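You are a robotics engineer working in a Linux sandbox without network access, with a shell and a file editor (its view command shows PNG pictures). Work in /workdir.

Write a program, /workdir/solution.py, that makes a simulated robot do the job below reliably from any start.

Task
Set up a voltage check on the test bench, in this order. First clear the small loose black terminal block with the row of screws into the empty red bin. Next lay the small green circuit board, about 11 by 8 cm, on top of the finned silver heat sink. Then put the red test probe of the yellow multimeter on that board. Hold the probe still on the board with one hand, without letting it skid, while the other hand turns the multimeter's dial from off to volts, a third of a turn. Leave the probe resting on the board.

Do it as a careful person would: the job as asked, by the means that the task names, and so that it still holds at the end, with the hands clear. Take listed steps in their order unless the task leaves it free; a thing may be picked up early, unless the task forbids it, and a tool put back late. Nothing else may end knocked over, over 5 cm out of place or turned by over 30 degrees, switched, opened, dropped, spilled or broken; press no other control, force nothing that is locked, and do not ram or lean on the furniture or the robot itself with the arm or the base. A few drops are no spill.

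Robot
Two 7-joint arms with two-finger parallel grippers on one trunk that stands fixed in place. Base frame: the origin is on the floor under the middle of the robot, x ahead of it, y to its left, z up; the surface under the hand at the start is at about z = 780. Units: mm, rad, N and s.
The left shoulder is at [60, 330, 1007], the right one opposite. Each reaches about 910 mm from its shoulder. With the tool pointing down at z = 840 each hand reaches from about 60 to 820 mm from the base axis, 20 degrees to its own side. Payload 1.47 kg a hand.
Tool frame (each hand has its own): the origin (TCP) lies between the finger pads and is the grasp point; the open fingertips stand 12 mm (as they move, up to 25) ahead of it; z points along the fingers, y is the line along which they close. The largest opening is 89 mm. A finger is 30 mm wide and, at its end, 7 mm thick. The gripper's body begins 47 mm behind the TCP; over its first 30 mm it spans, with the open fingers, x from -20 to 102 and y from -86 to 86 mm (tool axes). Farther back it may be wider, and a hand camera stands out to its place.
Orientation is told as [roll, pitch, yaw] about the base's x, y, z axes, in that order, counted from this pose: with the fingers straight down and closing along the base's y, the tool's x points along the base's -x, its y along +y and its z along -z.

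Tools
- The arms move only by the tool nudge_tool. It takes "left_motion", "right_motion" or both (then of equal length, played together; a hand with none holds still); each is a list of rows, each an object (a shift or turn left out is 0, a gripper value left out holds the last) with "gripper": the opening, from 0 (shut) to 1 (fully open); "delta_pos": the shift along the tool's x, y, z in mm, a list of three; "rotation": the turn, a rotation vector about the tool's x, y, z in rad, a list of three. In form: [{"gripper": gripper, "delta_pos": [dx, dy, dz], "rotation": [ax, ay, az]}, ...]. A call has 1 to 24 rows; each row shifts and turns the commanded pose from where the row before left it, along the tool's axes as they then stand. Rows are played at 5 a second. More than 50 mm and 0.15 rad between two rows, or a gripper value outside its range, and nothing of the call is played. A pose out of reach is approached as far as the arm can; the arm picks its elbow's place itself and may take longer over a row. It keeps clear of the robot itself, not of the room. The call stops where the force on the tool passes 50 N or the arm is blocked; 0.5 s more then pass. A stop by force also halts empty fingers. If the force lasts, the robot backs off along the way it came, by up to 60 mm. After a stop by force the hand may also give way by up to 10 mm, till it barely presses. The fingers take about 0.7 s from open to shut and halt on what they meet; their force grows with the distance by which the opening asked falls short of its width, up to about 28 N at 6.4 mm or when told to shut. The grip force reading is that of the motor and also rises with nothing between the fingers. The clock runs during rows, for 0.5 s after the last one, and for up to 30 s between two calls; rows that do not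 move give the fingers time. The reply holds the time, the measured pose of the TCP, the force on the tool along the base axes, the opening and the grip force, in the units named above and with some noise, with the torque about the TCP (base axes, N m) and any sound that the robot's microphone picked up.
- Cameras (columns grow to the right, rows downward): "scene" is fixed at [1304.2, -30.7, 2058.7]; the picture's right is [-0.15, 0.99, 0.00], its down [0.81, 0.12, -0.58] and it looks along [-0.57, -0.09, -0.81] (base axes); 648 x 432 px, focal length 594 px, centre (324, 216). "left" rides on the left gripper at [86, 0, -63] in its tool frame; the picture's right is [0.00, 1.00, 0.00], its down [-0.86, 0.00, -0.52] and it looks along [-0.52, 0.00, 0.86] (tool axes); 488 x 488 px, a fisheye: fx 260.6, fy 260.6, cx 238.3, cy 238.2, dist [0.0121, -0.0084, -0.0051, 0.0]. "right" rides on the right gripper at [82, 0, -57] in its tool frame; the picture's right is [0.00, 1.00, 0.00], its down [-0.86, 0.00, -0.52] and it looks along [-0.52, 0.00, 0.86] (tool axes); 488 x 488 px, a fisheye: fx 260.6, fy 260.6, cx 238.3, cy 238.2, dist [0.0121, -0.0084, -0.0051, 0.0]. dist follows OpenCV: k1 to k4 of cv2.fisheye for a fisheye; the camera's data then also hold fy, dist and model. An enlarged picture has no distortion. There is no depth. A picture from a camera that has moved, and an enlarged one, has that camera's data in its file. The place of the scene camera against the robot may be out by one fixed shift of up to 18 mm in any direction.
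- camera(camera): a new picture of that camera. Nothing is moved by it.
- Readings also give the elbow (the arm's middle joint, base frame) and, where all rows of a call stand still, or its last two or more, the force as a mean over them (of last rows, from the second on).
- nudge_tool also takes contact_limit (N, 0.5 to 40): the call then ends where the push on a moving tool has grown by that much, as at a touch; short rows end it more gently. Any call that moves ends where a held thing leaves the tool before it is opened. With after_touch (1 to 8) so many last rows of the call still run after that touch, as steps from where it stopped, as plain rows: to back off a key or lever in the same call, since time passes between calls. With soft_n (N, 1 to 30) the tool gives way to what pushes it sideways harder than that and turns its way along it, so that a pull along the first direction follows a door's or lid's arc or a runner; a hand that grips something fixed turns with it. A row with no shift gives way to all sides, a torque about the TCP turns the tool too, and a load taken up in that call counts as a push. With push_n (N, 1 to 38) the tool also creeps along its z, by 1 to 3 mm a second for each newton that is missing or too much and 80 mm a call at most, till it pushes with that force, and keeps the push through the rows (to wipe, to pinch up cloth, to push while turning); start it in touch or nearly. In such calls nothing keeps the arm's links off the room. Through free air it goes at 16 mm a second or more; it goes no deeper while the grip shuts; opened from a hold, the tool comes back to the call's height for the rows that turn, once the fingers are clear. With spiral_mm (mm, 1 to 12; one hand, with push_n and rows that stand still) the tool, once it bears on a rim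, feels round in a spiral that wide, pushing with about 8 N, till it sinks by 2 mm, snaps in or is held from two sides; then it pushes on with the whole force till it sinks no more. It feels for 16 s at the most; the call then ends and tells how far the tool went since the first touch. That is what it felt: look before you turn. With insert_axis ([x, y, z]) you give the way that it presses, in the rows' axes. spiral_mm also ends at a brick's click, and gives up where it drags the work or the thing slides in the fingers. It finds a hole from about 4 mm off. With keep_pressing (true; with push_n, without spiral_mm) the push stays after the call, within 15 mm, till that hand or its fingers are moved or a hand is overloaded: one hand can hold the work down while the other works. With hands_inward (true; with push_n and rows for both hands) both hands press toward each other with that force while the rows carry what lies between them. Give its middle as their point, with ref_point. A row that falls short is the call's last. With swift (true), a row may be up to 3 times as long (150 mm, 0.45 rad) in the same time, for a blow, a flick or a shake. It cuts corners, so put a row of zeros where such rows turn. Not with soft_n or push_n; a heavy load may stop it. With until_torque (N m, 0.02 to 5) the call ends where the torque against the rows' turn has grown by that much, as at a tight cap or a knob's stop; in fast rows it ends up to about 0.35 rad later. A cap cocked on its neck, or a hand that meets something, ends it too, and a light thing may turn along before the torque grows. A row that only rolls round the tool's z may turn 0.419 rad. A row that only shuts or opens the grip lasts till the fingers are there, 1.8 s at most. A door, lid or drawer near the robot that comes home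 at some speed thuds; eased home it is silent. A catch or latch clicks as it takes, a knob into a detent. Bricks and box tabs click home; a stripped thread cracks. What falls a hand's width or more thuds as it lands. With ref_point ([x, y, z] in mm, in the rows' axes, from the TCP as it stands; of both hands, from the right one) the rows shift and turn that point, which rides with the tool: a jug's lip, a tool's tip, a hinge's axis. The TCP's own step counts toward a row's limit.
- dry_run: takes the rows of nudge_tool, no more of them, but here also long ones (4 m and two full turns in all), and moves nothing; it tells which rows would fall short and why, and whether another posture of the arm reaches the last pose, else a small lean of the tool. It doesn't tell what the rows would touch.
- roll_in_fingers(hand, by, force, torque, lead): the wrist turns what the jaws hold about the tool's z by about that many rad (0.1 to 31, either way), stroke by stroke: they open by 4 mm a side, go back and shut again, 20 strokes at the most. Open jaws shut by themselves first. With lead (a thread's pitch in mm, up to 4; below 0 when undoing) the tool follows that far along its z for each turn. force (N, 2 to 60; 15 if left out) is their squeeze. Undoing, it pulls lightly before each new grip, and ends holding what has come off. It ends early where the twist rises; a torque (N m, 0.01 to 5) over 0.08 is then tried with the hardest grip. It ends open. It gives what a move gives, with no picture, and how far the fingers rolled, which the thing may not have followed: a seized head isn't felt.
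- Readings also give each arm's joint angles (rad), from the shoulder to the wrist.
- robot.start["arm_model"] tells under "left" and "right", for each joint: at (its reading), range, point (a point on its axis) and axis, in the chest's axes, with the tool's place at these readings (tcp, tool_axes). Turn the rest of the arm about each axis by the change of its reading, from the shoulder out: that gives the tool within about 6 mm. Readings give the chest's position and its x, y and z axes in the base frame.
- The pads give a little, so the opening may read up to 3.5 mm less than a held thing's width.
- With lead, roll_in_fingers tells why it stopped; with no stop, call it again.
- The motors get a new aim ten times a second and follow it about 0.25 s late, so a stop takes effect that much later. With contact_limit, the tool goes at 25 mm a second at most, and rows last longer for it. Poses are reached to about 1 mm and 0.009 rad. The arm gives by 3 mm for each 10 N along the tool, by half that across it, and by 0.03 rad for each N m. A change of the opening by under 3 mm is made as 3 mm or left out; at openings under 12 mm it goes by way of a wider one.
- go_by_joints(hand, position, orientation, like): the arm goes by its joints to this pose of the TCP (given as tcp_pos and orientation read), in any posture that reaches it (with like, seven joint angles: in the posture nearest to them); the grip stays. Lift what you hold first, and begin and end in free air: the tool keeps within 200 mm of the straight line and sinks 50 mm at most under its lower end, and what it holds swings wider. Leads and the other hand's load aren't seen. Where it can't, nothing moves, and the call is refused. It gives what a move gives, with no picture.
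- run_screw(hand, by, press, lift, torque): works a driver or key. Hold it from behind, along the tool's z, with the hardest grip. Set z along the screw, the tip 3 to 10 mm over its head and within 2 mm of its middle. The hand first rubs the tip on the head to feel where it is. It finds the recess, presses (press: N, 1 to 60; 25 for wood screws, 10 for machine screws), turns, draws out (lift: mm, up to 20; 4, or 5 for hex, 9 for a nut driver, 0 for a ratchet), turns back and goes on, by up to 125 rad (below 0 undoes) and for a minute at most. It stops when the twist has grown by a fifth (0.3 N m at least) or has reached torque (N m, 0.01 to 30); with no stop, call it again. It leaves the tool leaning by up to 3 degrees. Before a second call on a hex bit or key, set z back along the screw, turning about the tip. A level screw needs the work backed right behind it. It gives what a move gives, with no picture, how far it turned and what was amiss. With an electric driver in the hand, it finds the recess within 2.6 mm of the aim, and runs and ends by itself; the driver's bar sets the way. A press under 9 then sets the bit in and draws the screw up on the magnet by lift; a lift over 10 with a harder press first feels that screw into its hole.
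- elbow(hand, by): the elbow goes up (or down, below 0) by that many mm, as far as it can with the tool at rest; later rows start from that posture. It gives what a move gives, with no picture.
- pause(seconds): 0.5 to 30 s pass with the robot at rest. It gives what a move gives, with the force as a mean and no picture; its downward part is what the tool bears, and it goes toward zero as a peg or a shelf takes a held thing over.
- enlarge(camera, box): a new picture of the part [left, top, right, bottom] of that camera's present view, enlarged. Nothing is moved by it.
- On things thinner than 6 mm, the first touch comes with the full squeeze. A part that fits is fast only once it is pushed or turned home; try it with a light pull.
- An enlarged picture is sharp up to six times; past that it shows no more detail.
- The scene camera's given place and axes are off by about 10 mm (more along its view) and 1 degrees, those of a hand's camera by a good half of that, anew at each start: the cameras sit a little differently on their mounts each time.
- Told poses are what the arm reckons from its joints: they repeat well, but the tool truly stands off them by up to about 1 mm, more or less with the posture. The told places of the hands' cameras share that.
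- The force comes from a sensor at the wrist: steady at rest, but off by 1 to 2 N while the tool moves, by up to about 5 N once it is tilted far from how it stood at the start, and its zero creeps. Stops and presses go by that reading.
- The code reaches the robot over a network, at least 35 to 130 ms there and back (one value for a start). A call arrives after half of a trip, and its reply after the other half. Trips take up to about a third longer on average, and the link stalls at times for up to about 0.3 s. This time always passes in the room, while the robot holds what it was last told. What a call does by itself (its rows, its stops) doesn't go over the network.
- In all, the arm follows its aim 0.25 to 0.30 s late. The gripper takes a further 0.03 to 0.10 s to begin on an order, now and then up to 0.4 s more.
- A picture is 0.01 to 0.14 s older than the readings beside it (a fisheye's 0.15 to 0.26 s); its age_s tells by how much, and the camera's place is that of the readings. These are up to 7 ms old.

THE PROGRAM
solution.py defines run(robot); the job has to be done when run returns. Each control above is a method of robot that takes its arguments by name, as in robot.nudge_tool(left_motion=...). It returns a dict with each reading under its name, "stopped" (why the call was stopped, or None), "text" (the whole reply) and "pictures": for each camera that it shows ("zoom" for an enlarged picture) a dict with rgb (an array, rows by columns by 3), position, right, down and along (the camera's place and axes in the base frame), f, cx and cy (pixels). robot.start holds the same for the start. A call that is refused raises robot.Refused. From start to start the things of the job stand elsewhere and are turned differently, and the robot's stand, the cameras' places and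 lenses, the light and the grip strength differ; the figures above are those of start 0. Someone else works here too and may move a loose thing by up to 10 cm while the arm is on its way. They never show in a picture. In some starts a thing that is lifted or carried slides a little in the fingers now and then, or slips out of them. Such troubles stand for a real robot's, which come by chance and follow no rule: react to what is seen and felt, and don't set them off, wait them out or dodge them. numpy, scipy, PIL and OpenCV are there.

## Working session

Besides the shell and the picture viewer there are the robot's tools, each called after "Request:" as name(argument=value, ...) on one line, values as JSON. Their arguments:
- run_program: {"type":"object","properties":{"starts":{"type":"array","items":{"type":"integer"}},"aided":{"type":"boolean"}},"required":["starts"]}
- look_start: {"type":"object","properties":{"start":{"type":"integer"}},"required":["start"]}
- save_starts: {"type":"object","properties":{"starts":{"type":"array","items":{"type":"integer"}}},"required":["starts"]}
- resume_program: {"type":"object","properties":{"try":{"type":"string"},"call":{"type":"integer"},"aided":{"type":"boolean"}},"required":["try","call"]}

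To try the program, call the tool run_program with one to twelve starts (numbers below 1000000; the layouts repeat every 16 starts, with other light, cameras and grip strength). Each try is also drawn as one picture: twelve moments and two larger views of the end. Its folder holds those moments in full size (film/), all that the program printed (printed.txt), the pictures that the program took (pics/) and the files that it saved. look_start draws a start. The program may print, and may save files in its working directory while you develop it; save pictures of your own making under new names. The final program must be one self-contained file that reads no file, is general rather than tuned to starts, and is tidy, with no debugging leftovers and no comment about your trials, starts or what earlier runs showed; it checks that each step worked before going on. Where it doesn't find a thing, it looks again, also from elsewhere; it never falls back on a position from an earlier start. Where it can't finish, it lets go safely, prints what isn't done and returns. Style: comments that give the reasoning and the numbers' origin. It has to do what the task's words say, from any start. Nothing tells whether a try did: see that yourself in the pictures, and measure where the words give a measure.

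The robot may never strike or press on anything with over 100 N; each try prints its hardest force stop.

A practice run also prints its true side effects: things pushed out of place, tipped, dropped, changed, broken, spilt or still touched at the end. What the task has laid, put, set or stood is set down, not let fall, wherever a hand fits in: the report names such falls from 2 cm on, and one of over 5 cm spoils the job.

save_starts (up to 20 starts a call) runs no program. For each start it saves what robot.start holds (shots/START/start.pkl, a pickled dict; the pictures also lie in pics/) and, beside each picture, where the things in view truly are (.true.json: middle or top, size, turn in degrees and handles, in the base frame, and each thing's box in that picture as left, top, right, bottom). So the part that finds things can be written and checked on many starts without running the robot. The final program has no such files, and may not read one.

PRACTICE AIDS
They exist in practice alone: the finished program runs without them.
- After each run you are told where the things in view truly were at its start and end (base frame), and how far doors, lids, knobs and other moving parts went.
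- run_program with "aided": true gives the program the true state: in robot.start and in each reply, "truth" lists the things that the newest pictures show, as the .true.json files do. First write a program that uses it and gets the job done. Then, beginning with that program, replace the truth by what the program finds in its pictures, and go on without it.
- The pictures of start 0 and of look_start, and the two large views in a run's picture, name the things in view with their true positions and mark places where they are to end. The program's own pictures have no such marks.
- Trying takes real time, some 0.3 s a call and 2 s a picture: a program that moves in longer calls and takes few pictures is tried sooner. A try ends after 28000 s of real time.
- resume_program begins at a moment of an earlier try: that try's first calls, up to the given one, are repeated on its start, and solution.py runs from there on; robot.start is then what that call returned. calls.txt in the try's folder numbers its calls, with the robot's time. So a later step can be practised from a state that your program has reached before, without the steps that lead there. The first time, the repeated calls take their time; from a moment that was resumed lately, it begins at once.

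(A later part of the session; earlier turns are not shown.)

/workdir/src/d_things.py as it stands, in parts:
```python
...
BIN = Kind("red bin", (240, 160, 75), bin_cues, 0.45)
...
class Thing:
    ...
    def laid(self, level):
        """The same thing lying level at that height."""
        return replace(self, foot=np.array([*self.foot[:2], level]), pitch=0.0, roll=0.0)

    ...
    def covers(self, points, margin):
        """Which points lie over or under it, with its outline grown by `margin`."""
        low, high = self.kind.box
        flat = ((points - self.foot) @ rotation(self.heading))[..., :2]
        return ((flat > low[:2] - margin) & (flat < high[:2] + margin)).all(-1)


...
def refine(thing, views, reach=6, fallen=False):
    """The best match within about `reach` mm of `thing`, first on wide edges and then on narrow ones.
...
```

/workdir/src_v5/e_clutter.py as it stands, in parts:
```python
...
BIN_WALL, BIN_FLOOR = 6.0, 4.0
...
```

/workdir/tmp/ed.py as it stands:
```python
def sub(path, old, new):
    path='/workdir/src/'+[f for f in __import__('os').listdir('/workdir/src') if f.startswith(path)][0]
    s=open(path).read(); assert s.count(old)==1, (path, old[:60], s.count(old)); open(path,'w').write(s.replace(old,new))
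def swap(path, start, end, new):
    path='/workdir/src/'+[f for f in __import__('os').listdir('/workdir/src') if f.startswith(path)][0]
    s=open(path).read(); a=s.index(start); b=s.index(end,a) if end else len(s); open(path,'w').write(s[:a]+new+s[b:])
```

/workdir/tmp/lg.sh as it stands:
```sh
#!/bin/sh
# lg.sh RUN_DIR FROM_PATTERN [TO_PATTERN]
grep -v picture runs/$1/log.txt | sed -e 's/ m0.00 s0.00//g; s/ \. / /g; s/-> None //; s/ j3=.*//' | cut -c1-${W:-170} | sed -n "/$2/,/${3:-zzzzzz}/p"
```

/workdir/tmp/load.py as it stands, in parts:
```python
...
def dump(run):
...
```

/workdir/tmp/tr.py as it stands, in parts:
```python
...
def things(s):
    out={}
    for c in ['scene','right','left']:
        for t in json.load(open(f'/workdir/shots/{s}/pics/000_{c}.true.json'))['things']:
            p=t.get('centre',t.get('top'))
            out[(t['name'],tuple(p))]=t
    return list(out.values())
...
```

Request:
run_program(starts=[328,316,317,318,319,322,324,326], aided=true)

```text
start 328: the program ran to its end; ended at 1136 s after 527 calls; force stops 0; side effects: none; picture: runs/030_start328/film.png
truly, at the start (base frame, mm): terminal block middle [770.0, -223.0, 792.0], turned -177.0 degrees; red reject bin top [534.0, -514.0, 784.0], turned -82.0 degrees; control board middle [620.0, -210.0, 790.0], turned 0.0 degrees; heat sink middle [419.0, -185.0, 798.0], turned -43.0 degrees; test probe middle [635.0, 176.0, 787.0], turned 94.0 degrees; multimeter dial middle [463.0, 271.0, 833.0], turned to 0.0 degrees (shut 0.0, open 240.0); load bank handwheel middle [540.0, 133.0, 828.0], turned to 0.0 degrees (shut 0.0, open 180.0); test probe middle [514.0, -26.0, 787.0], turned -85.0 degrees; multimeter middle [478.0, 274.0, 800.0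], turned -78.0 degrees; bench breaker lever middle [650.0, 296.0, 877.0], turned to 60.0 degrees (shut 0.0, open 60.0)
truly, at the end (base frame, mm): terminal block middle [631.0, -423.0, 867.0], turned 133.0 degrees; red reject bin top [534.0, -514.0, 784.0], turned -82.0 degrees; control board middle [620.0, -210.0, 790.0], turned 0.0 degrees; heat sink middle [419.0, -185.0, 798.0], turned -43.0 degrees; test probe middle [635.0, 176.0, 787.0], turned 94.0 degrees; multimeter dial middle [463.0, 271.0, 833.0], turned to 0.0 degrees (shut 0.0, open 240.0); bench breaker lever middle [650.0, 296.0, 877.0], turned to 60.0 degrees (shut 0.0, open 60.0); parts bin middle [534.0, -514.0, 817.0], turned -82.0 degrees; multimeter middle [478.0, 274.0, 800.0], turned -78.0 degrees; load bank handwheel middle [540.0, 133.0, 828.0], turned to 0.0 degrees (shut 0.0, open 180.0); bit case middle [680.0, 555.0, 794.0], turned -85.0 degrees; probe lead middle [400.0, 157.0, 705.0]; probe lead middle [368.0, 169.0, 693.0]
truly, parts that move: multimeter dial turns from 0 (shut) to 240 (open) degrees: 0 at the start, 0 to 0 on the way, 0 at the end; load bank handwheel turns from 0 (shut) to 180 (open) degrees: 0 at the start, 0 to 0 on the way, 0 at the end; bench breaker lever turns from 0 (shut) to 60 (open) degrees: 60 at the start, 60 to 60 on the way, 60 at the end; meter box power switch turns from 0 (shut) to 60 (open) degrees: 60 at the start, 60 to 60 on the way, 60 at the end; circuit breaker lever turns from 0 (shut) to 50 (open) degrees: -0 at the start, -0 to -0 on the way, -0 at the end; oscilloscope volts dial turns from 0 (shut) to 240 (open) degrees: 0 at the start, 0 to 0 on the way, 0 at the end; oscilloscope power switch turns from 0 (shut) to 60 (open) degrees: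 60 at the start, 60 to 60 on the way, 60 at the end
Setback: the terminal block isn't seen where it was
Setback: dropped the terminal block on purpose
Setback: can't find the terminal block
Setback: can't find the terminal block
Setback: can't find the terminal block
Setback: can't find the terminal block
Setback: can't find the terminal block
Setback: can't find the terminal block
Setback: can't find the terminal block
Setback: can't find the terminal block
Setback: can't find the terminal block
Setback: can't find the terminal block
Stopped: Setback("12 tries didn't put the terminal block into the bin")
Not done: put the terminal block into the bin; lay the board on the heat sink; leave the red probe on the board; turn the dial to volts while the probe is held
t=1136 calls=527 pics=197 cpu=217

start 316: the program ran to its end; ended at 504 s after 255 calls; force stops 0; side effects: none; picture: runs/030_start316/film.png
truly, at the start (base frame, mm): terminal block middle [692.0, -430.0, 792.0], turned -53.0 degrees; red reject bin top [502.0, -580.0, 784.0], turned 30.0 degrees; control board middle [620.0, -260.0, 790.0], turned 0.0 degrees; heat sink middle [445.0, -230.0, 798.0], turned -57.0 degrees; test probe middle [506.0, 32.0, 788.0], turned 12.0 degrees; multimeter dial middle [463.0, 221.0, 833.0], turned to 0.0 degrees (shut 0.0, open 240.0); load bank handwheel middle [540.0, 83.0, 828.0], turned to 0.0 degrees (shut 0.0, open 180.0); bench breaker lever middle [650.0, 246.0, 877.0], turned to 60.0 degrees (shut 0.0, open 60.0); multimeter middle [478.0, 224.0, 800.0], turned -78.0 degrees; test probe middle [515.0, -76.0, 787.0], turned -85.0 degrees; scope lead middle [803.0, -12.0, 919.0]; meter box range dial middle [893.0, 128.0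, 1101.0], turned to 0.0 degrees (shut 0.0, open 240.0)
truly, at the end (base frame, mm): terminal block middle [474.0, -589.0, 799.0], turned -16.0 degrees; red reject bin top [510.0, -598.0, 784.0], turned 30.0 degrees; control board middle [444.0, -233.0, 826.0], turned 33.0 degrees; heat sink middle [445.0, -230.0, 798.0], turned -57.0 degrees; test probe middle [447.0, -236.0, 843.0], turned -53.0 degrees; multimeter dial middle [463.0, 220.0, 833.0], turned to 119.4 degrees (shut 0.0, open 240.0); parts bin middle [510.0, -598.0, 817.0], turned 30.0 degrees; multimeter middle [478.0, 223.0, 800.0], turned -79.0 degrees; load bank handwheel middle [540.0, 83.0, 828.0], turned to 0.0 degrees (shut 0.0, open 180.0); bit case middle [680.0, 505.0, 794.0], turned -85.0 degrees; probe lead middle [366.0, 113.0, 694.0]
truly, parts that move: multimeter dial turns from 0 (shut) to 240 (open) degrees: 0 at the start, 0 to 119.5 on the way, 119.4 at the end; load bank handwheel turns from 0 (shut) to 180 (open) degrees: 0 at the start, 0 to 0 on the way, 0 at the end; bench breaker lever turns from 0 (shut) to 60 (open) degrees: 60 at the start, 60 to 60 on the way, 60 at the end; meter box range dial turns from 0 (shut) to 240 (open) degrees: 0 at the start, 0 to 0 on the way, 0 at the end; circuit breaker lever turns from 0 (shut) to 50 (open) degrees: -0 at the start, -0 to -0 on the way, -0 at the end
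Setback: the terminal block isn't seen where it was
Setback: dropped the terminal block on purpose
Setback: dropped the terminal block on purpose
Setback: something slipped from the right hand
Setback: dropped the circuit board on purpose
Setback: dropped the red probe on purpose
Done.
t=504 calls=255 pics=73 cpu=115

start 317: the program ran to its end; ended at 503 s after 257 calls; force stops 0; side effects: none; picture: runs/030_start317/film.png
truly, at the start (base frame, mm): terminal block middle [788.0, -346.0, 792.0], turned -81.0 degrees; red reject bin top [480.0, -482.0, 784.0], turned 139.0 degrees; control board middle [637.0, -252.0, 790.0], turned -160.0 degrees; heat sink middle [426.0, -169.0, 798.0], turned 158.0 degrees; test probe middle [436.0, -35.0, 787.0], turned 91.0 degrees; multimeter dial middle [463.0, 270.0, 833.0], turned to 0.0 degrees (shut 0.0, open 240.0); load bank handwheel middle [540.0, 133.0, 828.0], turned to 0.0 degrees (shut 0.0, open 180.0); test probe middle [514.0, -26.0, 787.0], turned -85.0 degrees
truly, at the end (base frame, mm): terminal block middle [485.0, -486.0, 796.0], turned -71.0 degrees; red reject bin top [480.0, -482.0, 784.0], turned 139.0 degrees; control board middle [428.0, -171.0, 826.0], turned -112.0 degrees; heat sink middle [426.0, -169.0, 798.0], turned 158.0 degrees; test probe middle [430.0, -172.0, 843.0], turned -68.0 degrees; multimeter dial middle [464.0, 270.0, 833.0], turned to 119.1 degrees (shut 0.0, open 240.0); parts bin middle [480.0, -482.0, 817.0], turned 139.0 degrees; multimeter middle [479.0, 273.0, 800.0], turned -78.0 degrees; load bank handwheel middle [540.0, 133.0, 828.0], turned to 0.0 degrees (shut 0.0, open 180.0); bit case middle [680.0, 555.0, 794.0], turned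 -85.0 degrees; probe lead middle [367.0, 168.0, 693.0]
truly, parts that move: multimeter dial turns from 0 (shut) to 240 (open) degrees: 0 at the start, 0 to 119.3 on the way, 119.1 at the end; load bank handwheel turns from 0 (shut) to 180 (open) degrees: 0 at the start, 0 to 0 on the way, 0 at the end; bench breaker lever turns from 0 (shut) to 60 (open) degrees: 60 at the start, 60 to 60 on the way, 60 at the end
Setback: something slipped from the right hand
Setback: dropped the terminal block on purpose
Setback: something slipped from the right hand
Setback: dropped the circuit board on purpose
Setback: dropped the red probe on purpose
Done.
t=503 calls=257 pics=72 cpu=119

start 318: the program ran to its end; ended at 523 s after 255 calls; force stops 0; side effects: none; picture: runs/030_start318/film.png
truly, at the start (base frame, mm): terminal block middle [487.0, -185.0, 792.0], turned 70.0 degrees; red reject bin top [479.0, -384.0, 784.0], turned 150.0 degrees; control board middle [632.0, -175.0, 790.0], turned 0.0 degrees; heat sink middle [392.0, -144.0, 798.0], turned 8.0 degrees; test probe middle [379.0, 17.0, 787.0], turned -121.0 degrees; multimeter dial middle [463.0, 320.0, 833.0], turned to 0.0 degrees (shut 0.0, open 240.0); load bank handwheel middle [540.0, 183.0, 828.0], turned to 0.0 degrees (shut 0.0, open 180.0); test probe middle [514.0, 24.0, 787.0], turned -85.0 degrees; multimeter middle [478.0, 324.0, 800.0], turned -78.0 degrees; probe lead middle [367.0, 219.0, 693.0]; bench breaker lever middle [650.0, 346.0, 877.0], turned to 60.0 degrees (shut 0.0, open 60.0); parts bin middle [479.0, -384.0, 817.0], turned 150.0 degrees; scope probe middle [618.0, -56.0, 787.0], turned -82.0 degrees
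truly, at the end (base frame, mm): terminal block middle [477.0, -376.0, 796.0], turned 120.0 degrees; red reject bin top [482.0, -382.0, 784.0], turned 150.0 degrees; control board middle [392.0, -143.0, 826.0], turned -82.0 degrees; heat sink middle [392.0, -144.0, 798.0], turned 8.0 degrees; test probe middle [394.0, -149.0, 843.0], turned -75.0 degrees; multimeter dial middle [463.0, 322.0, 833.0], turned to 120.4 degrees (shut 0.0, open 240.0); multimeter middle [478.0, 325.0, 800.0], turned -78.0 degrees; bench breaker lever middle [650.0, 346.0, 877.0], turned to 60.0 degrees (shut 0.0, open 60.0); parts bin middle [482.0, -382.0, 817.0], turned 150.0 degrees; load bank handwheel middle [540.0, 183.0, 828.0], turned to 0.0 degrees (shut 0.0, open 180.0); probe lead middle [369.0, 218.0, 693.0]; test probe middle [514.0, 24.0, 787.0], turned -85.0 degrees; bit case middle [680.0, 605.0, 794.0], turned -85.0 degrees
truly, parts that move: multimeter dial turns from 0 (shut) to 240 (open) degrees: 0 at the start, 0 to 120.4 on the way, 120.4 at the end; load bank handwheel turns from 0 (shut) to 180 (open) degrees: 0 at the start, 0 to 0 on the way, 0 at the end; bench breaker lever turns from 0 (shut) to 60 (open) degrees: 60 at the start, 60 to 60 on the way, 60 at the end; meter box power switch turns from 0 (shut) to 60 (open) degrees: 60 at the start, 60 to 60 on the way, 60 at the end; meter box range dial turns from 0 (shut) to 240 (open) degrees: 0 at the start, 0 to 0 on the way, 0 at the end
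Setback: the terminal block isn't seen where it was
Setback: dropped the terminal block on purpose
Setback: dropped the terminal block on purpose
Setback: dropped the circuit board on purpose
Setback: dropped the red probe on purpose
Done.
t=523 calls=255 pics=72 cpu=123

start 319: the program ran to its end; ended at 417 s after 221 calls; force stops 0; side effects: none; picture: runs/030_start319/film.png
truly, at the start (base frame, mm): terminal block middle [806.0, -494.0, 792.0], turned -132.0 degrees; red reject bin top [508.0, -536.0, 784.0], turned 124.0 degrees; control board middle [684.0, -317.0, 790.0], turned -15.0 degrees; heat sink middle [470.0, -293.0, 798.0], turned -94.0 degrees; test probe middle [466.0, -167.0, 787.0], turned -64.0 degrees; multimeter dial middle [513.0, 221.0, 833.0], turned to 0.0 degrees (shut 0.0, open 240.0); load bank handwheel middle [590.0, 83.0, 828.0], turned to 0.0 degrees (shut 0.0, open 180.0); test probe middle [564.0, -76.0, 787.0], turned -85.0 degrees; multimeter middle [528.0, 224.0, 800.0], turned -78.0 degrees
truly, at the end (base frame, mm): terminal block middle [504.0, -538.0, 796.0], turned 34.0 degrees; red reject bin top [504.0, -538.0, 784.0], turned 124.0 degrees; control board middle [470.0, -292.0, 826.0], turned -4.0 degrees; heat sink middle [470.0, -293.0, 798.0], turned -94.0 degrees; test probe middle [470.0, -296.0, 843.0], turned -73.0 degrees; multimeter dial middle [512.0, 221.0, 833.0], turned to 119.2 degrees (shut 0.0, open 240.0); parts bin middle [504.0, -538.0, 817.0], turned 124.0 degrees; multimeter middle [527.0, 224.0, 800.0], turned -78.0 degrees; bench breaker lever middle [700.0, 246.0, 877.0], turned to 60.0 degrees (shut 0.0, open 60.0); load bank handwheel middle [590.0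, 83.0, 828.0], turned to 0.0 degrees (shut 0.0, open 180.0); bit case middle [730.0, 505.0, 794.0], turned -85.0 degrees; probe lead middle [419.0, 118.0, 693.0]
truly, parts that move: multimeter dial turns from 0 (shut) to 240 (open) degrees: 0 at the start, 0 to 119.2 on the way, 119.2 at the end; load bank handwheel turns from 0 (shut) to 180 (open) degrees: 0 at the start, 0 to 0 on the way, 0 at the end; bench breaker lever turns from 0 (shut) to 60 (open) degrees: 60 at the start, 60 to 60 on the way, 60 at the end; meter box range dial turns from 0 (shut) to 240 (open) degrees: 0 at the start, 0 to 0 on the way, 0 at the end; meter box power switch turns from 0 (shut) to 60 (open) degrees: 60 at the start, 60 to 60 on the way, 60 at the end
Setback: dropped the terminal block on purpose
Setback: dropped the terminal block on purpose
Setback: dropped the circuit board on purpose
Setback: dropped the red probe on purpose
Done.
t=417 calls=221 pics=61 cpu=89

start 322: the program ran to its end; ended at 527 s after 270 calls; force stops 0; side effects: none; picture: runs/030_start322/film.png
truly, at the start (base frame, mm): terminal block middle [782.0, -147.0, 792.0], turned 169.0 degrees; red reject bin top [529.0, -381.0, 784.0], turned 90.0 degrees; control board middle [670.0, -160.0, 790.0], turned 0.0 degrees; heat sink middle [550.0, -97.0, 798.0], turned 0.0 degrees; test probe middle [451.0, -150.0, 787.0], turned -123.0 degrees; multimeter dial middle [513.0, 320.0, 833.0], turned to 0.0 degrees (shut 0.0, open 240.0); load bank handwheel middle [590.0, 183.0, 828.0], turned to 0.0 degrees (shut 0.0, open 180.0); test probe middle [564.0, 24.0, 787.0], turned -85.0 degrees
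truly, at the end (base frame, mm): terminal block middle [535.0, -371.0, 796.0], turned 120.0 degrees; red reject bin top [535.0, -377.0, 784.0], turned 89.0 degrees; control board middle [545.0, -98.0, 826.0], turned -88.0 degrees; heat sink middle [550.0, -97.0, 798.0], turned 0.0 degrees; test probe middle [547.0, -97.0, 843.0], turned -52.0 degrees; multimeter dial middle [513.0, 322.0, 833.0], turned to 119.2 degrees (shut 0.0, open 240.0); multimeter middle [528.0, 325.0, 800.0], turned -79.0 degrees; parts bin middle [535.0, -377.0, 817.0], turned 89.0 degrees; bench breaker lever middle [700.0, 346.0, 877.0], turned to 60.0 degrees (shut 0.0, open 60.0); load bank handwheel middle [590.0, 183.0, 828.0], turned to 0.0 degrees (shut 0.0, open 180.0); probe lead middle [417.0, 218.0, 693.0]; test probe middle [565.0, 25.0, 787.0], turned -85.0 degrees
truly, parts that move: multimeter dial turns from 0 (shut) to 240 (open) degrees: 0 at the start, 0 to 119.3 on the way, 119.2 at the end; load bank handwheel turns from 0 (shut) to 180 (open) degrees: 0 at the start, 0 to 0 on the way, 0 at the end; bench breaker lever turns from 0 (shut) to 60 (open) degrees: 60 at the start, 60 to 60 on the way, 60 at the end
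Setback: dropped the terminal block on purpose
Setback: dropped the terminal block on purpose
Setback: dropped the circuit board on purpose
Setback: dropped the red probe on purpose
Done.
t=527 calls=270 pics=76 cpu=120

start 324: the program ran to its end; ended at 363 s after 188 calls; force stops 0; side effects: none; picture: runs/030_start324/film.png
truly, at the start (base frame, mm): terminal block middle [782.0, -315.0, 792.0], turned -104.0 degrees; red reject bin top [538.0, -530.0, 784.0], turned 86.0 degrees; control board middle [620.0, -260.0, 790.0], turned 0.0 degrees; heat sink middle [440.0, -221.0, 798.0], turned 42.0 degrees; test probe middle [425.0, -81.0, 787.0], turned -76.0 degrees; multimeter dial middle [463.0, 220.0, 833.0], turned to 0.0 degrees (shut 0.0, open 240.0); load bank handwheel middle [540.0, 83.0, 828.0], turned to 0.0 degrees (shut 0.0, open 180.0); multimeter middle [478.0, 224.0, 800.0], turned -78.0 degrees; test probe middle [514.0, -76.0, 787.0], turned -85.0 degrees; bench breaker lever middle [650.0, 246.0, 877.0], turned to 60.0 degrees (shut 0.0, open 60.0); probe lead middle [367.0, 119.0, 693.0]; scope probe middle [618.0, -156.0, 787.0], turned -82.0 degrees; parts bin middle [538.0, -530.0, 817.0], turned 86.0 degrees
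truly, at the end (base frame, mm): terminal block middle [583.0, -566.0, 796.0], turned 78.0 degrees; red reject bin top [538.0, -534.0, 784.0], turned 85.0 degrees; control board middle [441.0, -221.0, 826.0], turned -48.0 degrees; heat sink middle [440.0, -221.0, 798.0], turned 42.0 degrees; test probe middle [440.0, -221.0, 843.0], turned -65.0 degrees; multimeter dial middle [461.0, 220.0, 833.0], turned to 119.5 degrees (shut 0.0, open 240.0); parts bin middle [538.0, -534.0, 817.0], turned 85.0 degrees; multimeter middle [476.0, 222.0, 800.0], turned -79.0 degrees; load bank handwheel middle [540.0, 83.0, 828.0], turned to 0.0 degrees (shut 0.0, open 180.0); bit case middle [680.0, 505.0, 794.0], turned -85.0 degrees; probe lead middle [369.0, 117.0, 692.0]
truly, parts that move: multimeter dial turns from 0 (shut) to 240 (open) degrees: 0 at the start, 0 to 119.5 on the way, 119.5 at the end; load bank handwheel turns from 0 (shut) to 180 (open) degrees: 0 at the start, 0 to 0 on the way, 0 at the end; bench breaker lever turns from 0 (shut) to 60 (open) degrees: 60 at the start, 60 to 60 on the way, 60 at the end; meter box power switch turns from 0 (shut) to 60 (open) degrees: 60 at the start, 60 to 60 on the way, 60 at the end; circuit breaker lever turns from 0 (shut) to 50 (open) degrees: -0 at the start, -0 to -0 on the way, -0 at the end
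Setback: dropped the terminal block on purpose
Setback: dropped the circuit board on purpose
Setback: dropped the red probe on purpose
Done.
t=363 calls=188 pics=54 cpu=79

start 326: the program ran to its end; ended at 451 s after 227 calls; force stops 0; side effects: none; picture: runs/030_start326/film.png
truly, at the start (base frame, mm): terminal block middle [768.0, -433.0, 792.0], turned -123.0 degrees; red reject bin top [502.0, -472.0, 784.0], turned 133.0 degrees; control board middle [741.0, -173.0, 790.0], turned -178.0 degrees; heat sink middle [500.0, -147.0, 798.0], turned 0.0 degrees; test probe middle [394.0, -6.0, 787.0], turned -179.0 degrees; multimeter dial middle [463.0, 270.0, 833.0], turned to 0.0 degrees (shut 0.0, open 240.0); load bank handwheel middle [540.0, 133.0, 828.0], turned to 0.0 degrees (shut 0.0, open 180.0); multimeter middle [478.0, 274.0, 800.0], turned -78.0 degrees; test probe middle [514.0, -26.0, 787.0], turned -85.0 degrees; bench breaker lever middle [650.0, 296.0, 877.0], turned to 60.0 degrees (shut 0.0, open 60.0); parts bin middle [502.0, -472.0, 817.0], turned 133.0 degrees; probe lead middle [367.0, 169.0, 693.0]; scope probe middle [618.0, -106.0, 787.0], turned -82.0 degrees
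truly, at the end (base frame, mm): terminal block middle [520.0, -475.0, 796.0], turned -137.0 degrees; red reject bin top [512.0, -468.0, 784.0], turned 132.0 degrees; control board middle [502.0, -149.0, 826.0], turned -90.0 degrees; heat sink middle [500.0, -147.0, 798.0], turned 0.0 degrees; test probe middle [505.0, -153.0, 843.0], turned -55.0 degrees; multimeter dial middle [463.0, 270.0, 833.0], turned to 118.1 degrees (shut 0.0, open 240.0); parts bin middle [512.0, -468.0, 817.0], turned 132.0 degrees; bench breaker lever middle [650.0, 296.0, 877.0], turned to 60.0 degrees (shut 0.0, open 60.0); multimeter middle [478.0, 273.0, 800.0], turned -79.0 degrees; load bank handwheel middle [540.0, 133.0, 828.0], turned to 0.0 degrees (shut 0.0, open 180.0); bit case middle [680.0, 555.0, 794.0], turned -85.0 degrees; probe lead middle [367.0, 168.0, 693.0]
truly, parts that move: multimeter dial turns from 0 (shut) to 240 (open) degrees: 0 at the start, 0 to 118.3 on the way, 118.1 at the end; load bank handwheel turns from 0 (shut) to 180 (open) degrees: 0 at the start, 0 to 0 on the way, 0 at the end; bench breaker lever turns from 0 (shut) to 60 (open) degrees: 60 at the start, 60 to 60 on the way, 60 at the end; meter box power switch turns from 0 (shut) to 60 (open) degrees: 60 at the start, 60 to 60 on the way, 60 at the end; meter box range dial turns from 0 (shut) to 240 (open) degrees: 0 at the start, 0 to 0 on the way, 0 at the end
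Setback: dropped the terminal block on purpose
Setback: dropped the terminal block on purpose
Setback: dropped the circuit board on purpose
Setback: dropped the red probe on purpose
Done.
t=451 calls=227 pics=64 cpu=97
```

```bash
cd /workdir; W=150 tmp/lg.sh 030_start328 DROP | head -14; cd tmp; cat v12.py; cat > v13.py <<'E'
from load import *
from PIL import Image
L=dump(sys.argv[1]); d=[d for d in L if d['call']=='fallen'][int(sys.argv[2])]
ims=[v.rgb for v in d['vs']][:6]
while len(ims)%3: ims.append(ims[0]*0)
Image.fromarray(np.vstack([np.hstack(ims[i:i+3]) for i in range(0,len(ims),3)])).save('m.png')
E
python3 v13.py 030_start328 0
```

```text
  92.0 #42 DROP at block(585,-467,897,-63 p0 r0)
  93.2 #43 set_fingers [49] right at (584,-464,927.3,117,10) o48.8 F[-0.3 -0.4 -0.4]
  95.7 #46 plan_move [block [left right]] -> [P(10.1 right G(t180 l10 s34 k30 o70) block(534,-516,784,-82)) True] 
 114.0 #57 fallen block(629,-423,855,134 m0.69 s1.00) TRUE [631, -423, 867] 133 cpu 3
 114.0 #57 fallen block*(629,-424,854,133 m0.75 s1.00) TRUE [631, -423, 867] 133 cpu 2
 114.0 #57 fallen block#(629,-424,846,-47 m0.77 s1.00) TRUE [631, -423, 867] 133 cpu 3
 114.0 #57 fallen block*(629,-424,854,133 m0.75 s1.00) TRUE [631, -423, 867] 133 cpu 2
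 132.4 #60 unfold [] right
 152.7 #71 unfold [] left
 183.8 #86 unfold [] left
 187.9 #88 find [block right] !! can't find the terminal block
 187.9 #89 plan_move [block [left right]] -> [P(10.1 right G(t180 l10 s34 k30 o70) block(534,-516,784,-82)) True] 
 207.3 #100 fallen block(630,-423,855,134 m0.68 s1.00) TRUE [631, -423, 867] 133 cpu 3
 207.3 #100 fallen block*(629,-424,855,133 m0.83 s1.00) TRUE [631, -423, 867] 133 cpu 2
from load import *
L=dump(sys.argv[1]); W=dump.views
ims=[]
for n in map(int,sys.argv[2:]):
    v=min(W,key=lambda w:abs(w.n-n)); im=v.rgb[...,::-1].copy(); cv2.putText(im,str(v.n),(5,25),0,0.8,(0,255,255),2); ims.append(im)
while len(ims)%3: ims.append(ims[0]*0)
cv2.imwrite('m.png',np.vstack([np.hstack(ims[i:i+3]) for i in range(0,len(ims),3)]))
```

View /workdir/tmp/m.png

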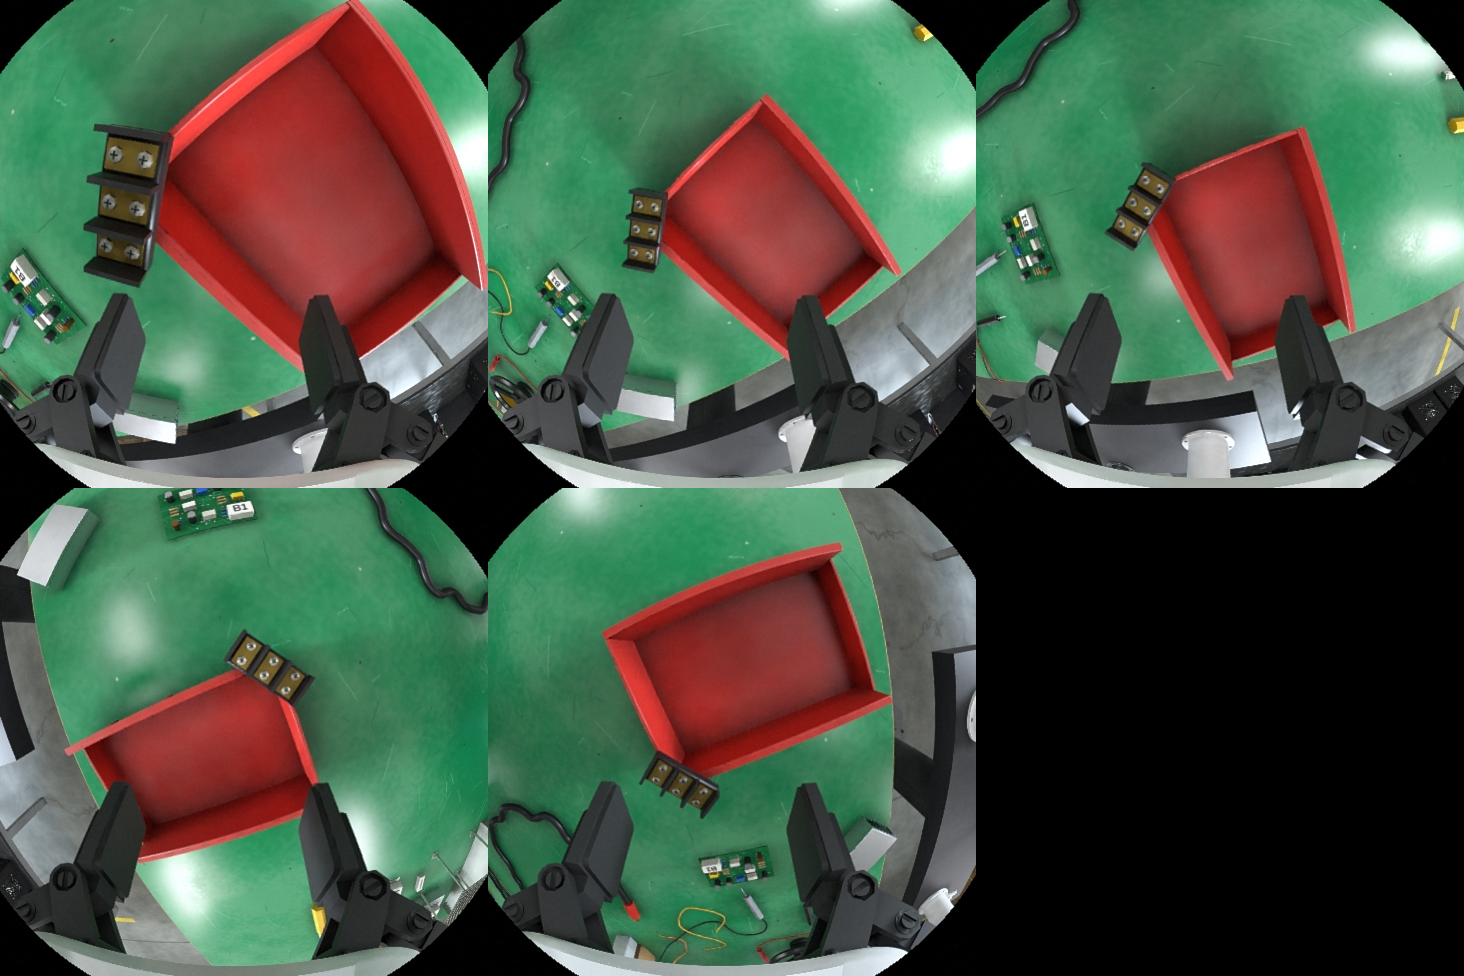

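```bash
cd /workdir; cat > tmp/e3.py <<'E'
import sys; sys.path.insert(0,'/workdir/tmp')
from ed import sub, swap
sub('h','''        if not (leans and any(kind.tips)):
            thing = refine(thing.laid(ground), views)
''','''        flat = refine(thing.laid(ground), views)
        if not (leans and any(kind.tips)) and flat.match > thing.match / 2:  # else it is perched, as on the bin's rim
            thing = flat
''')
sub('h','''            there = self.things[BIN].covers(thing.foot, -2 * BIN_WALL)
''','''            there = self.things[BIN].covers(thing.foot, -2 * BIN_WALL) and thing.top < self.things[BIN].top
''')
E
python3 tmp/e3.py; awk 'length>120{print FILENAME":"FNR": "length}' src/*.py; W=150 tmp/lg.sh 030_start316 DROP "plan_move \[board" | grep -v "fallen block[*#]"
```

```text
  92.1 #42 DROP at block(499,-582,892,120 p0 r-0)
  93.3 #43 set_fingers [88.8] right at (497,-583,916.5,-150,10) o88.7 F[0.7 0.  0.5]
  95.8 #46 plan_move [block [left right]] -> [P(0.6 right G(t90 l10 s0 k0 o89) block(499,-583,784,120)) True] 
 114.4 #57 fallen block(488,-576,788,18 m0.30 s1.00) TRUE [487, -574, 799] 18 cpu 3
 114.4 #57 find [block right] -> block#(487,-574,780,18 m0.72 s1.00) TRUE [487, -574, 799] 18
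 114.4 #58 plan_move [block [right]] -> [P(0.5 right G(t180 l10 s0 k0 o49) block(499,-583,784,30)) True] 
 114.4 #58 drag_clear [right block] -> False 
 130.4 #60 confirm [block right] -> True block#(485,-575,780,18 m0.72 s1.00)
 134.9 #62 feel [(482,-576,810.8,-162,10) 4] -> False right at (481,-576,810.6,-161,10) o48.8 F[0.4 0.  0.7]
 136.5 #63 set_fingers [0] right at (481,-576,811.3,-161,10) o24.0 F[0.8 0.2 1.9]
 137.7 #64 lift [right] 
 140.1 #65 SOUND heard: thud
 140.1 #65 DROP at block(500,-583,899,30 p0 r0)
 141.3 #66 set_fingers [49] right at (497,-584,929.6,-150,10) o48.8 F[0.6 0.  0.5]
 143.8 #69 plan_move [block [left right]] -> [P(0.4 right G(t180 l10 s0 k0 o49) block(499,-583,784,30)) True] 
 164.0 #80 fallen block(498,-581,789,22 m0.30 s1.00) TRUE [497, -578, 799] 22 cpu 3
 164.0 #80 find [block right] -> block#(497,-579,780,22 m0.73 s1.00) TRUE [497, -578, 799] 22
 164.0 #81 plan_move [block [right]] -> [P(0.4 right G(t180 l10 s0 k0 o49) block(499,-583,784,30)) True] 
 164.0 #81 drag_clear [right block] -> False 
 179.6 #83 confirm [block right] -> True block#(496,-579,780,23 m0.75 s1.00)
 184.1 #85 feel [(493,-581,810.8,-157,10) 4] -> False right at (494,-581,810.6,-157,10) o48.8 F[ 0.4 -0.1  0.7]
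 185.7 #86 set_fingers [0] right at (493,-580,811.7,-157,10) o24.0 F[ 0.3 -0.3  3.2]
 186.9 #87 lift [right] 
 188.6 #88 STOP stopped in row 5 (right hand): the held thing left the tool; the commanded pose is now the measured one
 188.6 #88 aim [right bin block(499,-583,784,30)] !! something slipped from the right hand
 190.2 #89 set_fingers [49] right at (495,-585,921.0,-152,10) o49.1 F[ 0.3 -0.2  0.4]
 193.5 #92 unfold [] left
 195.7 #93 unfold [] right
 216.0 #104 unfold [] left
 228.3 #112 get_bearings [] block(498,-583,780,28) board(620,-260,780,0 m0.61 s1.00) probe(493,29,780,11 m0.46 s1.00) bin(499,-583,780,-60 m0.62 s0.90
 228.3 #113 plan_move [block [left right]] -> [P(0.4 right G(t180 l10 s0 k0 o49) block(499,-583,784,30)) True] 
 253.6 #124 fallen block(473,-593,800,165 m0.27 s1.00) TRUE [474, -589, 799] -16 cpu 3
 253.6 #124 find [block right] -> block*(473,-591,780,165 m0.49 s1.00) TRUE [474, -589, 799] -16
 253.6 #125 plan_move [board [left right]] -> [P(0.8 right G(t180 l0 s0 k0 o89) board(446,-230,816,33)) True] 
 285.9 #136 DROP at board(424,-337,854,33 p0 r0)
 287.1 #137 set_fingers [88.8] right at (424,-337,875.1,-147,-0) o88.7 F[ 0.6 -0.1  0.4]
 289.6 #140 plan_move [board [left right]] -> [P(1.1 right G(t180 l0 s12 k0 o89) board(446,-230,816,33)) True] 
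 377.0 #186 DROP at probe(504,-96,923,-19 p0 r0)
 378.2 #187 set_fingers [36] right at (472,-85,951.3,-19,0) o36.0 F[ 0.6 -0.2  0.1]
 380.7 #190 plan_move [probe [left right]] -> [P(1.5 right G(t180 l0 s34 k0 o36) probe(442,-227,836,-66)) True] 
 404.3 #202 fallen probe(459,-42,782,20 p1 r0 m0.81 s1.00) TRUE [517, -89, 787] -82 cpu 5
 404.3 #202 find [probe right] -> probe(458,-42,780,21 m0.82 s1.00) TRUE [517, -89, 787] -82
 404.3 #203 plan_move [probe [left right]] -> [P(0.8 right G(t180 l0 s0 k0 o36) probe(442,-227,836,-66)) True] 
 414.8 #205 find [probe right] -> probe(458,-42,780,20 m0.77 s1.00) TRUE [517, -89, 787] -82
 414.8 #206 plan_move [probe [right]] -> [P(0.8 right G(t180 l0 s0 k0 o36) probe(442,-227,836,-66)) True] 
 414.8 #206 drag_clear [right probe] -> False 
 419.4 #208 confirm [probe right] -> True probe(459,-41,780,19 m0.72 s1.00)
 423.3 #210 feel [(459,-41,807.8,-161,-0) 4] -> False right at (458,-42,807.8,-161,-0) o36.0 F[0.7 0.  0.3]
 424.9 #211 set_fingers [0] right at (458,-42,807.8,-161,-0) o13.3 F[0.6 0.  0.4]
 424.9 #212 bare_share 0.00
 426.4 #213 lift [right] 
 431.0 #215 confirm [board right] -> True board(445,-234,816,31 m0.67 s1.00)
 431.0 #215 aim [right board probe(442,-227,836,-66)] -> probe(442,-227,836,-66) 
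 431.0 #215 set_down probe(442,-227,836,-66) G(t180 l0 s0 k0 o36) sag 75 z 863.8
 437.8 #217 feel [(442,-227,879.8,114,-0) 4] -> False right at (442,-227,880.0,114,0) o12.8 F[0.7 0.1 0.1]
 440.3 #218 feel [(442,-227,855.8,114,-0) 2] -> True right at (443,-227,867.0,114,-0) o12.8 F[0.9 0.1 0.6]
 441.8 #219 set_fingers [36] right at (443,-227,867.0,114,0) o36.0 F[0.9 0.2 0.2]
 444.4 #222 find [board right] -> board(444,-234,816,32 m0.68 s1.00) TRUE [443, -233, 826] 33
 444.4 #223 find [probe right] -> probe(438,-225,836,-52 m0.84 s1.00) TRUE [517, -89, 787] -82
 448.6 #225 find [probe right] -> probe(438,-226,836,-52 m0.85 s1.00) TRUE [517, -89, 787] -82
 451.6 #227 confirm [probe right] -> True probe(439,-226,836,-53 m0.69 s1.00)
 455.5 #229 feel [(439,-226,863.8,127,-0) 4] -> False right at (439,-226,863.8,127,-0) o36.0 F[0.6 0.1 0.4]
 457.2 #230 set_fingers [0] right at (439,-226,863.9,127,-0) o13.3 F[0.8 0.1 0.3]
 457.2 #231 bare_share 0.00
 461.2 #233 probe_is_held [right] -> True 
 466.1 #235 find [multimeter left] -> multimeter(478,223,780,13 m0.62 s1.00) TRUE [478, 224, 800] -78
 466.1 #236 read_dial [left] -> [dial(464,220,822,133) 120.3] 
 467.9 #237 probe_is_held [right] -> True 
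 469.7 #239 confirm [multimeter left] -> True multimeter(478,223,780,13 m0.60 s0.98)
 474.2 #241 feel [(463,220,849.9,178,-0) 4] -> False left at (463,221,849.1,178,0) o60.9 F[ 0.4 -0.1 -0.6]
 475.6 #242 set_fingers [0] left at (463,220,849.1,178,0) o37.6 F[-1.4  1.3  2.1]
 481.1 #244 set_fingers [61] left at (463,220,848.8,57,0) o61.2 F[ 0.6 -0.1 -0.7]
 485.6 #246 find [multimeter left] -> multimeter(478,224,780,11 m0.62 s1.00) TRUE [478, 223, 800] -79
 485.6 #247 read_dial [left] -> [dial(463,221,822,12) 0.5] 
 487.4 #248 probe_is_held [right] -> True 
 490.0 #250 set_fingers [36] right at (439,-226,863.7,127,-0) o36.0 F[1.  0.2 0.7]
 492.7 #253 find [probe right] -> probe(439,-226,836,-53 m0.83 s1.00) TRUE [517, -89, 787] -82
```

```bash
cd /workdir; grep -n "#124" runs/030_start316/log.txt | cut -c1-150; cd tmp; cat > q1.py <<'E'
from load import *
for run in sys.argv[1:]:
    L=dump(run); last=None
    for v in dump.views:
        t=v.T.get('red reject bin')
        if t and (t['top'],t['yaw'])!=last: last=(t['top'],t['yaw']); print(run,v.n,last)
E
python3 q1.py 030_start316 030_start326 030_start322; grep -h "DROP\|STOP" ../runs/030_start32[26]/log.txt | cut -c1-110; python3 v13.py 030_start316 6
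```

```text
93: 253.6 #124 picture 38 camera right
94: 253.6 #124 fallen block(473,-593,800,165 m0.27 s1.00) TRUE [474, -589, 799] -16 cpu 3
95: 253.6 #124 fallen block*(473,-591,802,165 m0.49 s1.00) TRUE [474, -589, 799] -16 cpu 2
96: 253.6 #124 fallen block#(474,-589,782,-17 m0.56 s1.00) TRUE [474, -589, 799] -16 cpu 4
97: 253.6 #124 fallen block*(473,-591,802,165 m0.49 s1.00) TRUE [474, -589, 799] -16 cpu 2
98: 253.6 #124 find [block right] -> block*(473,-591,780,165 m0.49 s1.00) TRUE [474, -589, 799] -16
030_start316 4 ([502.0, -580.0, 784.0], 30.0)
030_start316 71 ([505.0, -589.0, 784.0], 30.0)
030_start316 95 ([510.0, -598.0, 784.0], 30.0)
030_start326 4 ([502.0, -472.0, 784.0], 133.0)
030_start326 76 ([509.0, -469.0, 784.0], 132.0)
030_start326 94 ([512.0, -468.0, 784.0], 132.0)
030_start322 4 ([529.0, -381.0, 784.0], 90.0)
030_start322 97 ([535.0, -377.0, 784.0], 89.0)
  67.7 #32 DROP at block(648,-273,901,128 p-0 r0 m0.00 s0.00)
 120.2 #58 DROP at block(528,-382,919,120 p-0 r-0 m0.00 s0.00)
 242.5 #117 DROP at board(578,-30,852,-67 p-0 r-0 m0.00 s0.00)
 348.2 #173 DROP at probe(637,-26,916,-54 p0 r-0 m0.00 s0.00)
  78.5 #32 DROP at block(548,-467,892,45 p0 r0 m0.00 s0.00)
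 163.9 #69 DROP at block(503,-474,893,103 p-0 r-0 m0.00 s0.00)
 246.7 #114 DROP at board(546,-242,862,-106 p-0 r-0 m0.00 s0.00)
 329.7 #160 DROP at probe(473,-34,922,-133 p-0 r-0 m0.00 s0.00)
```

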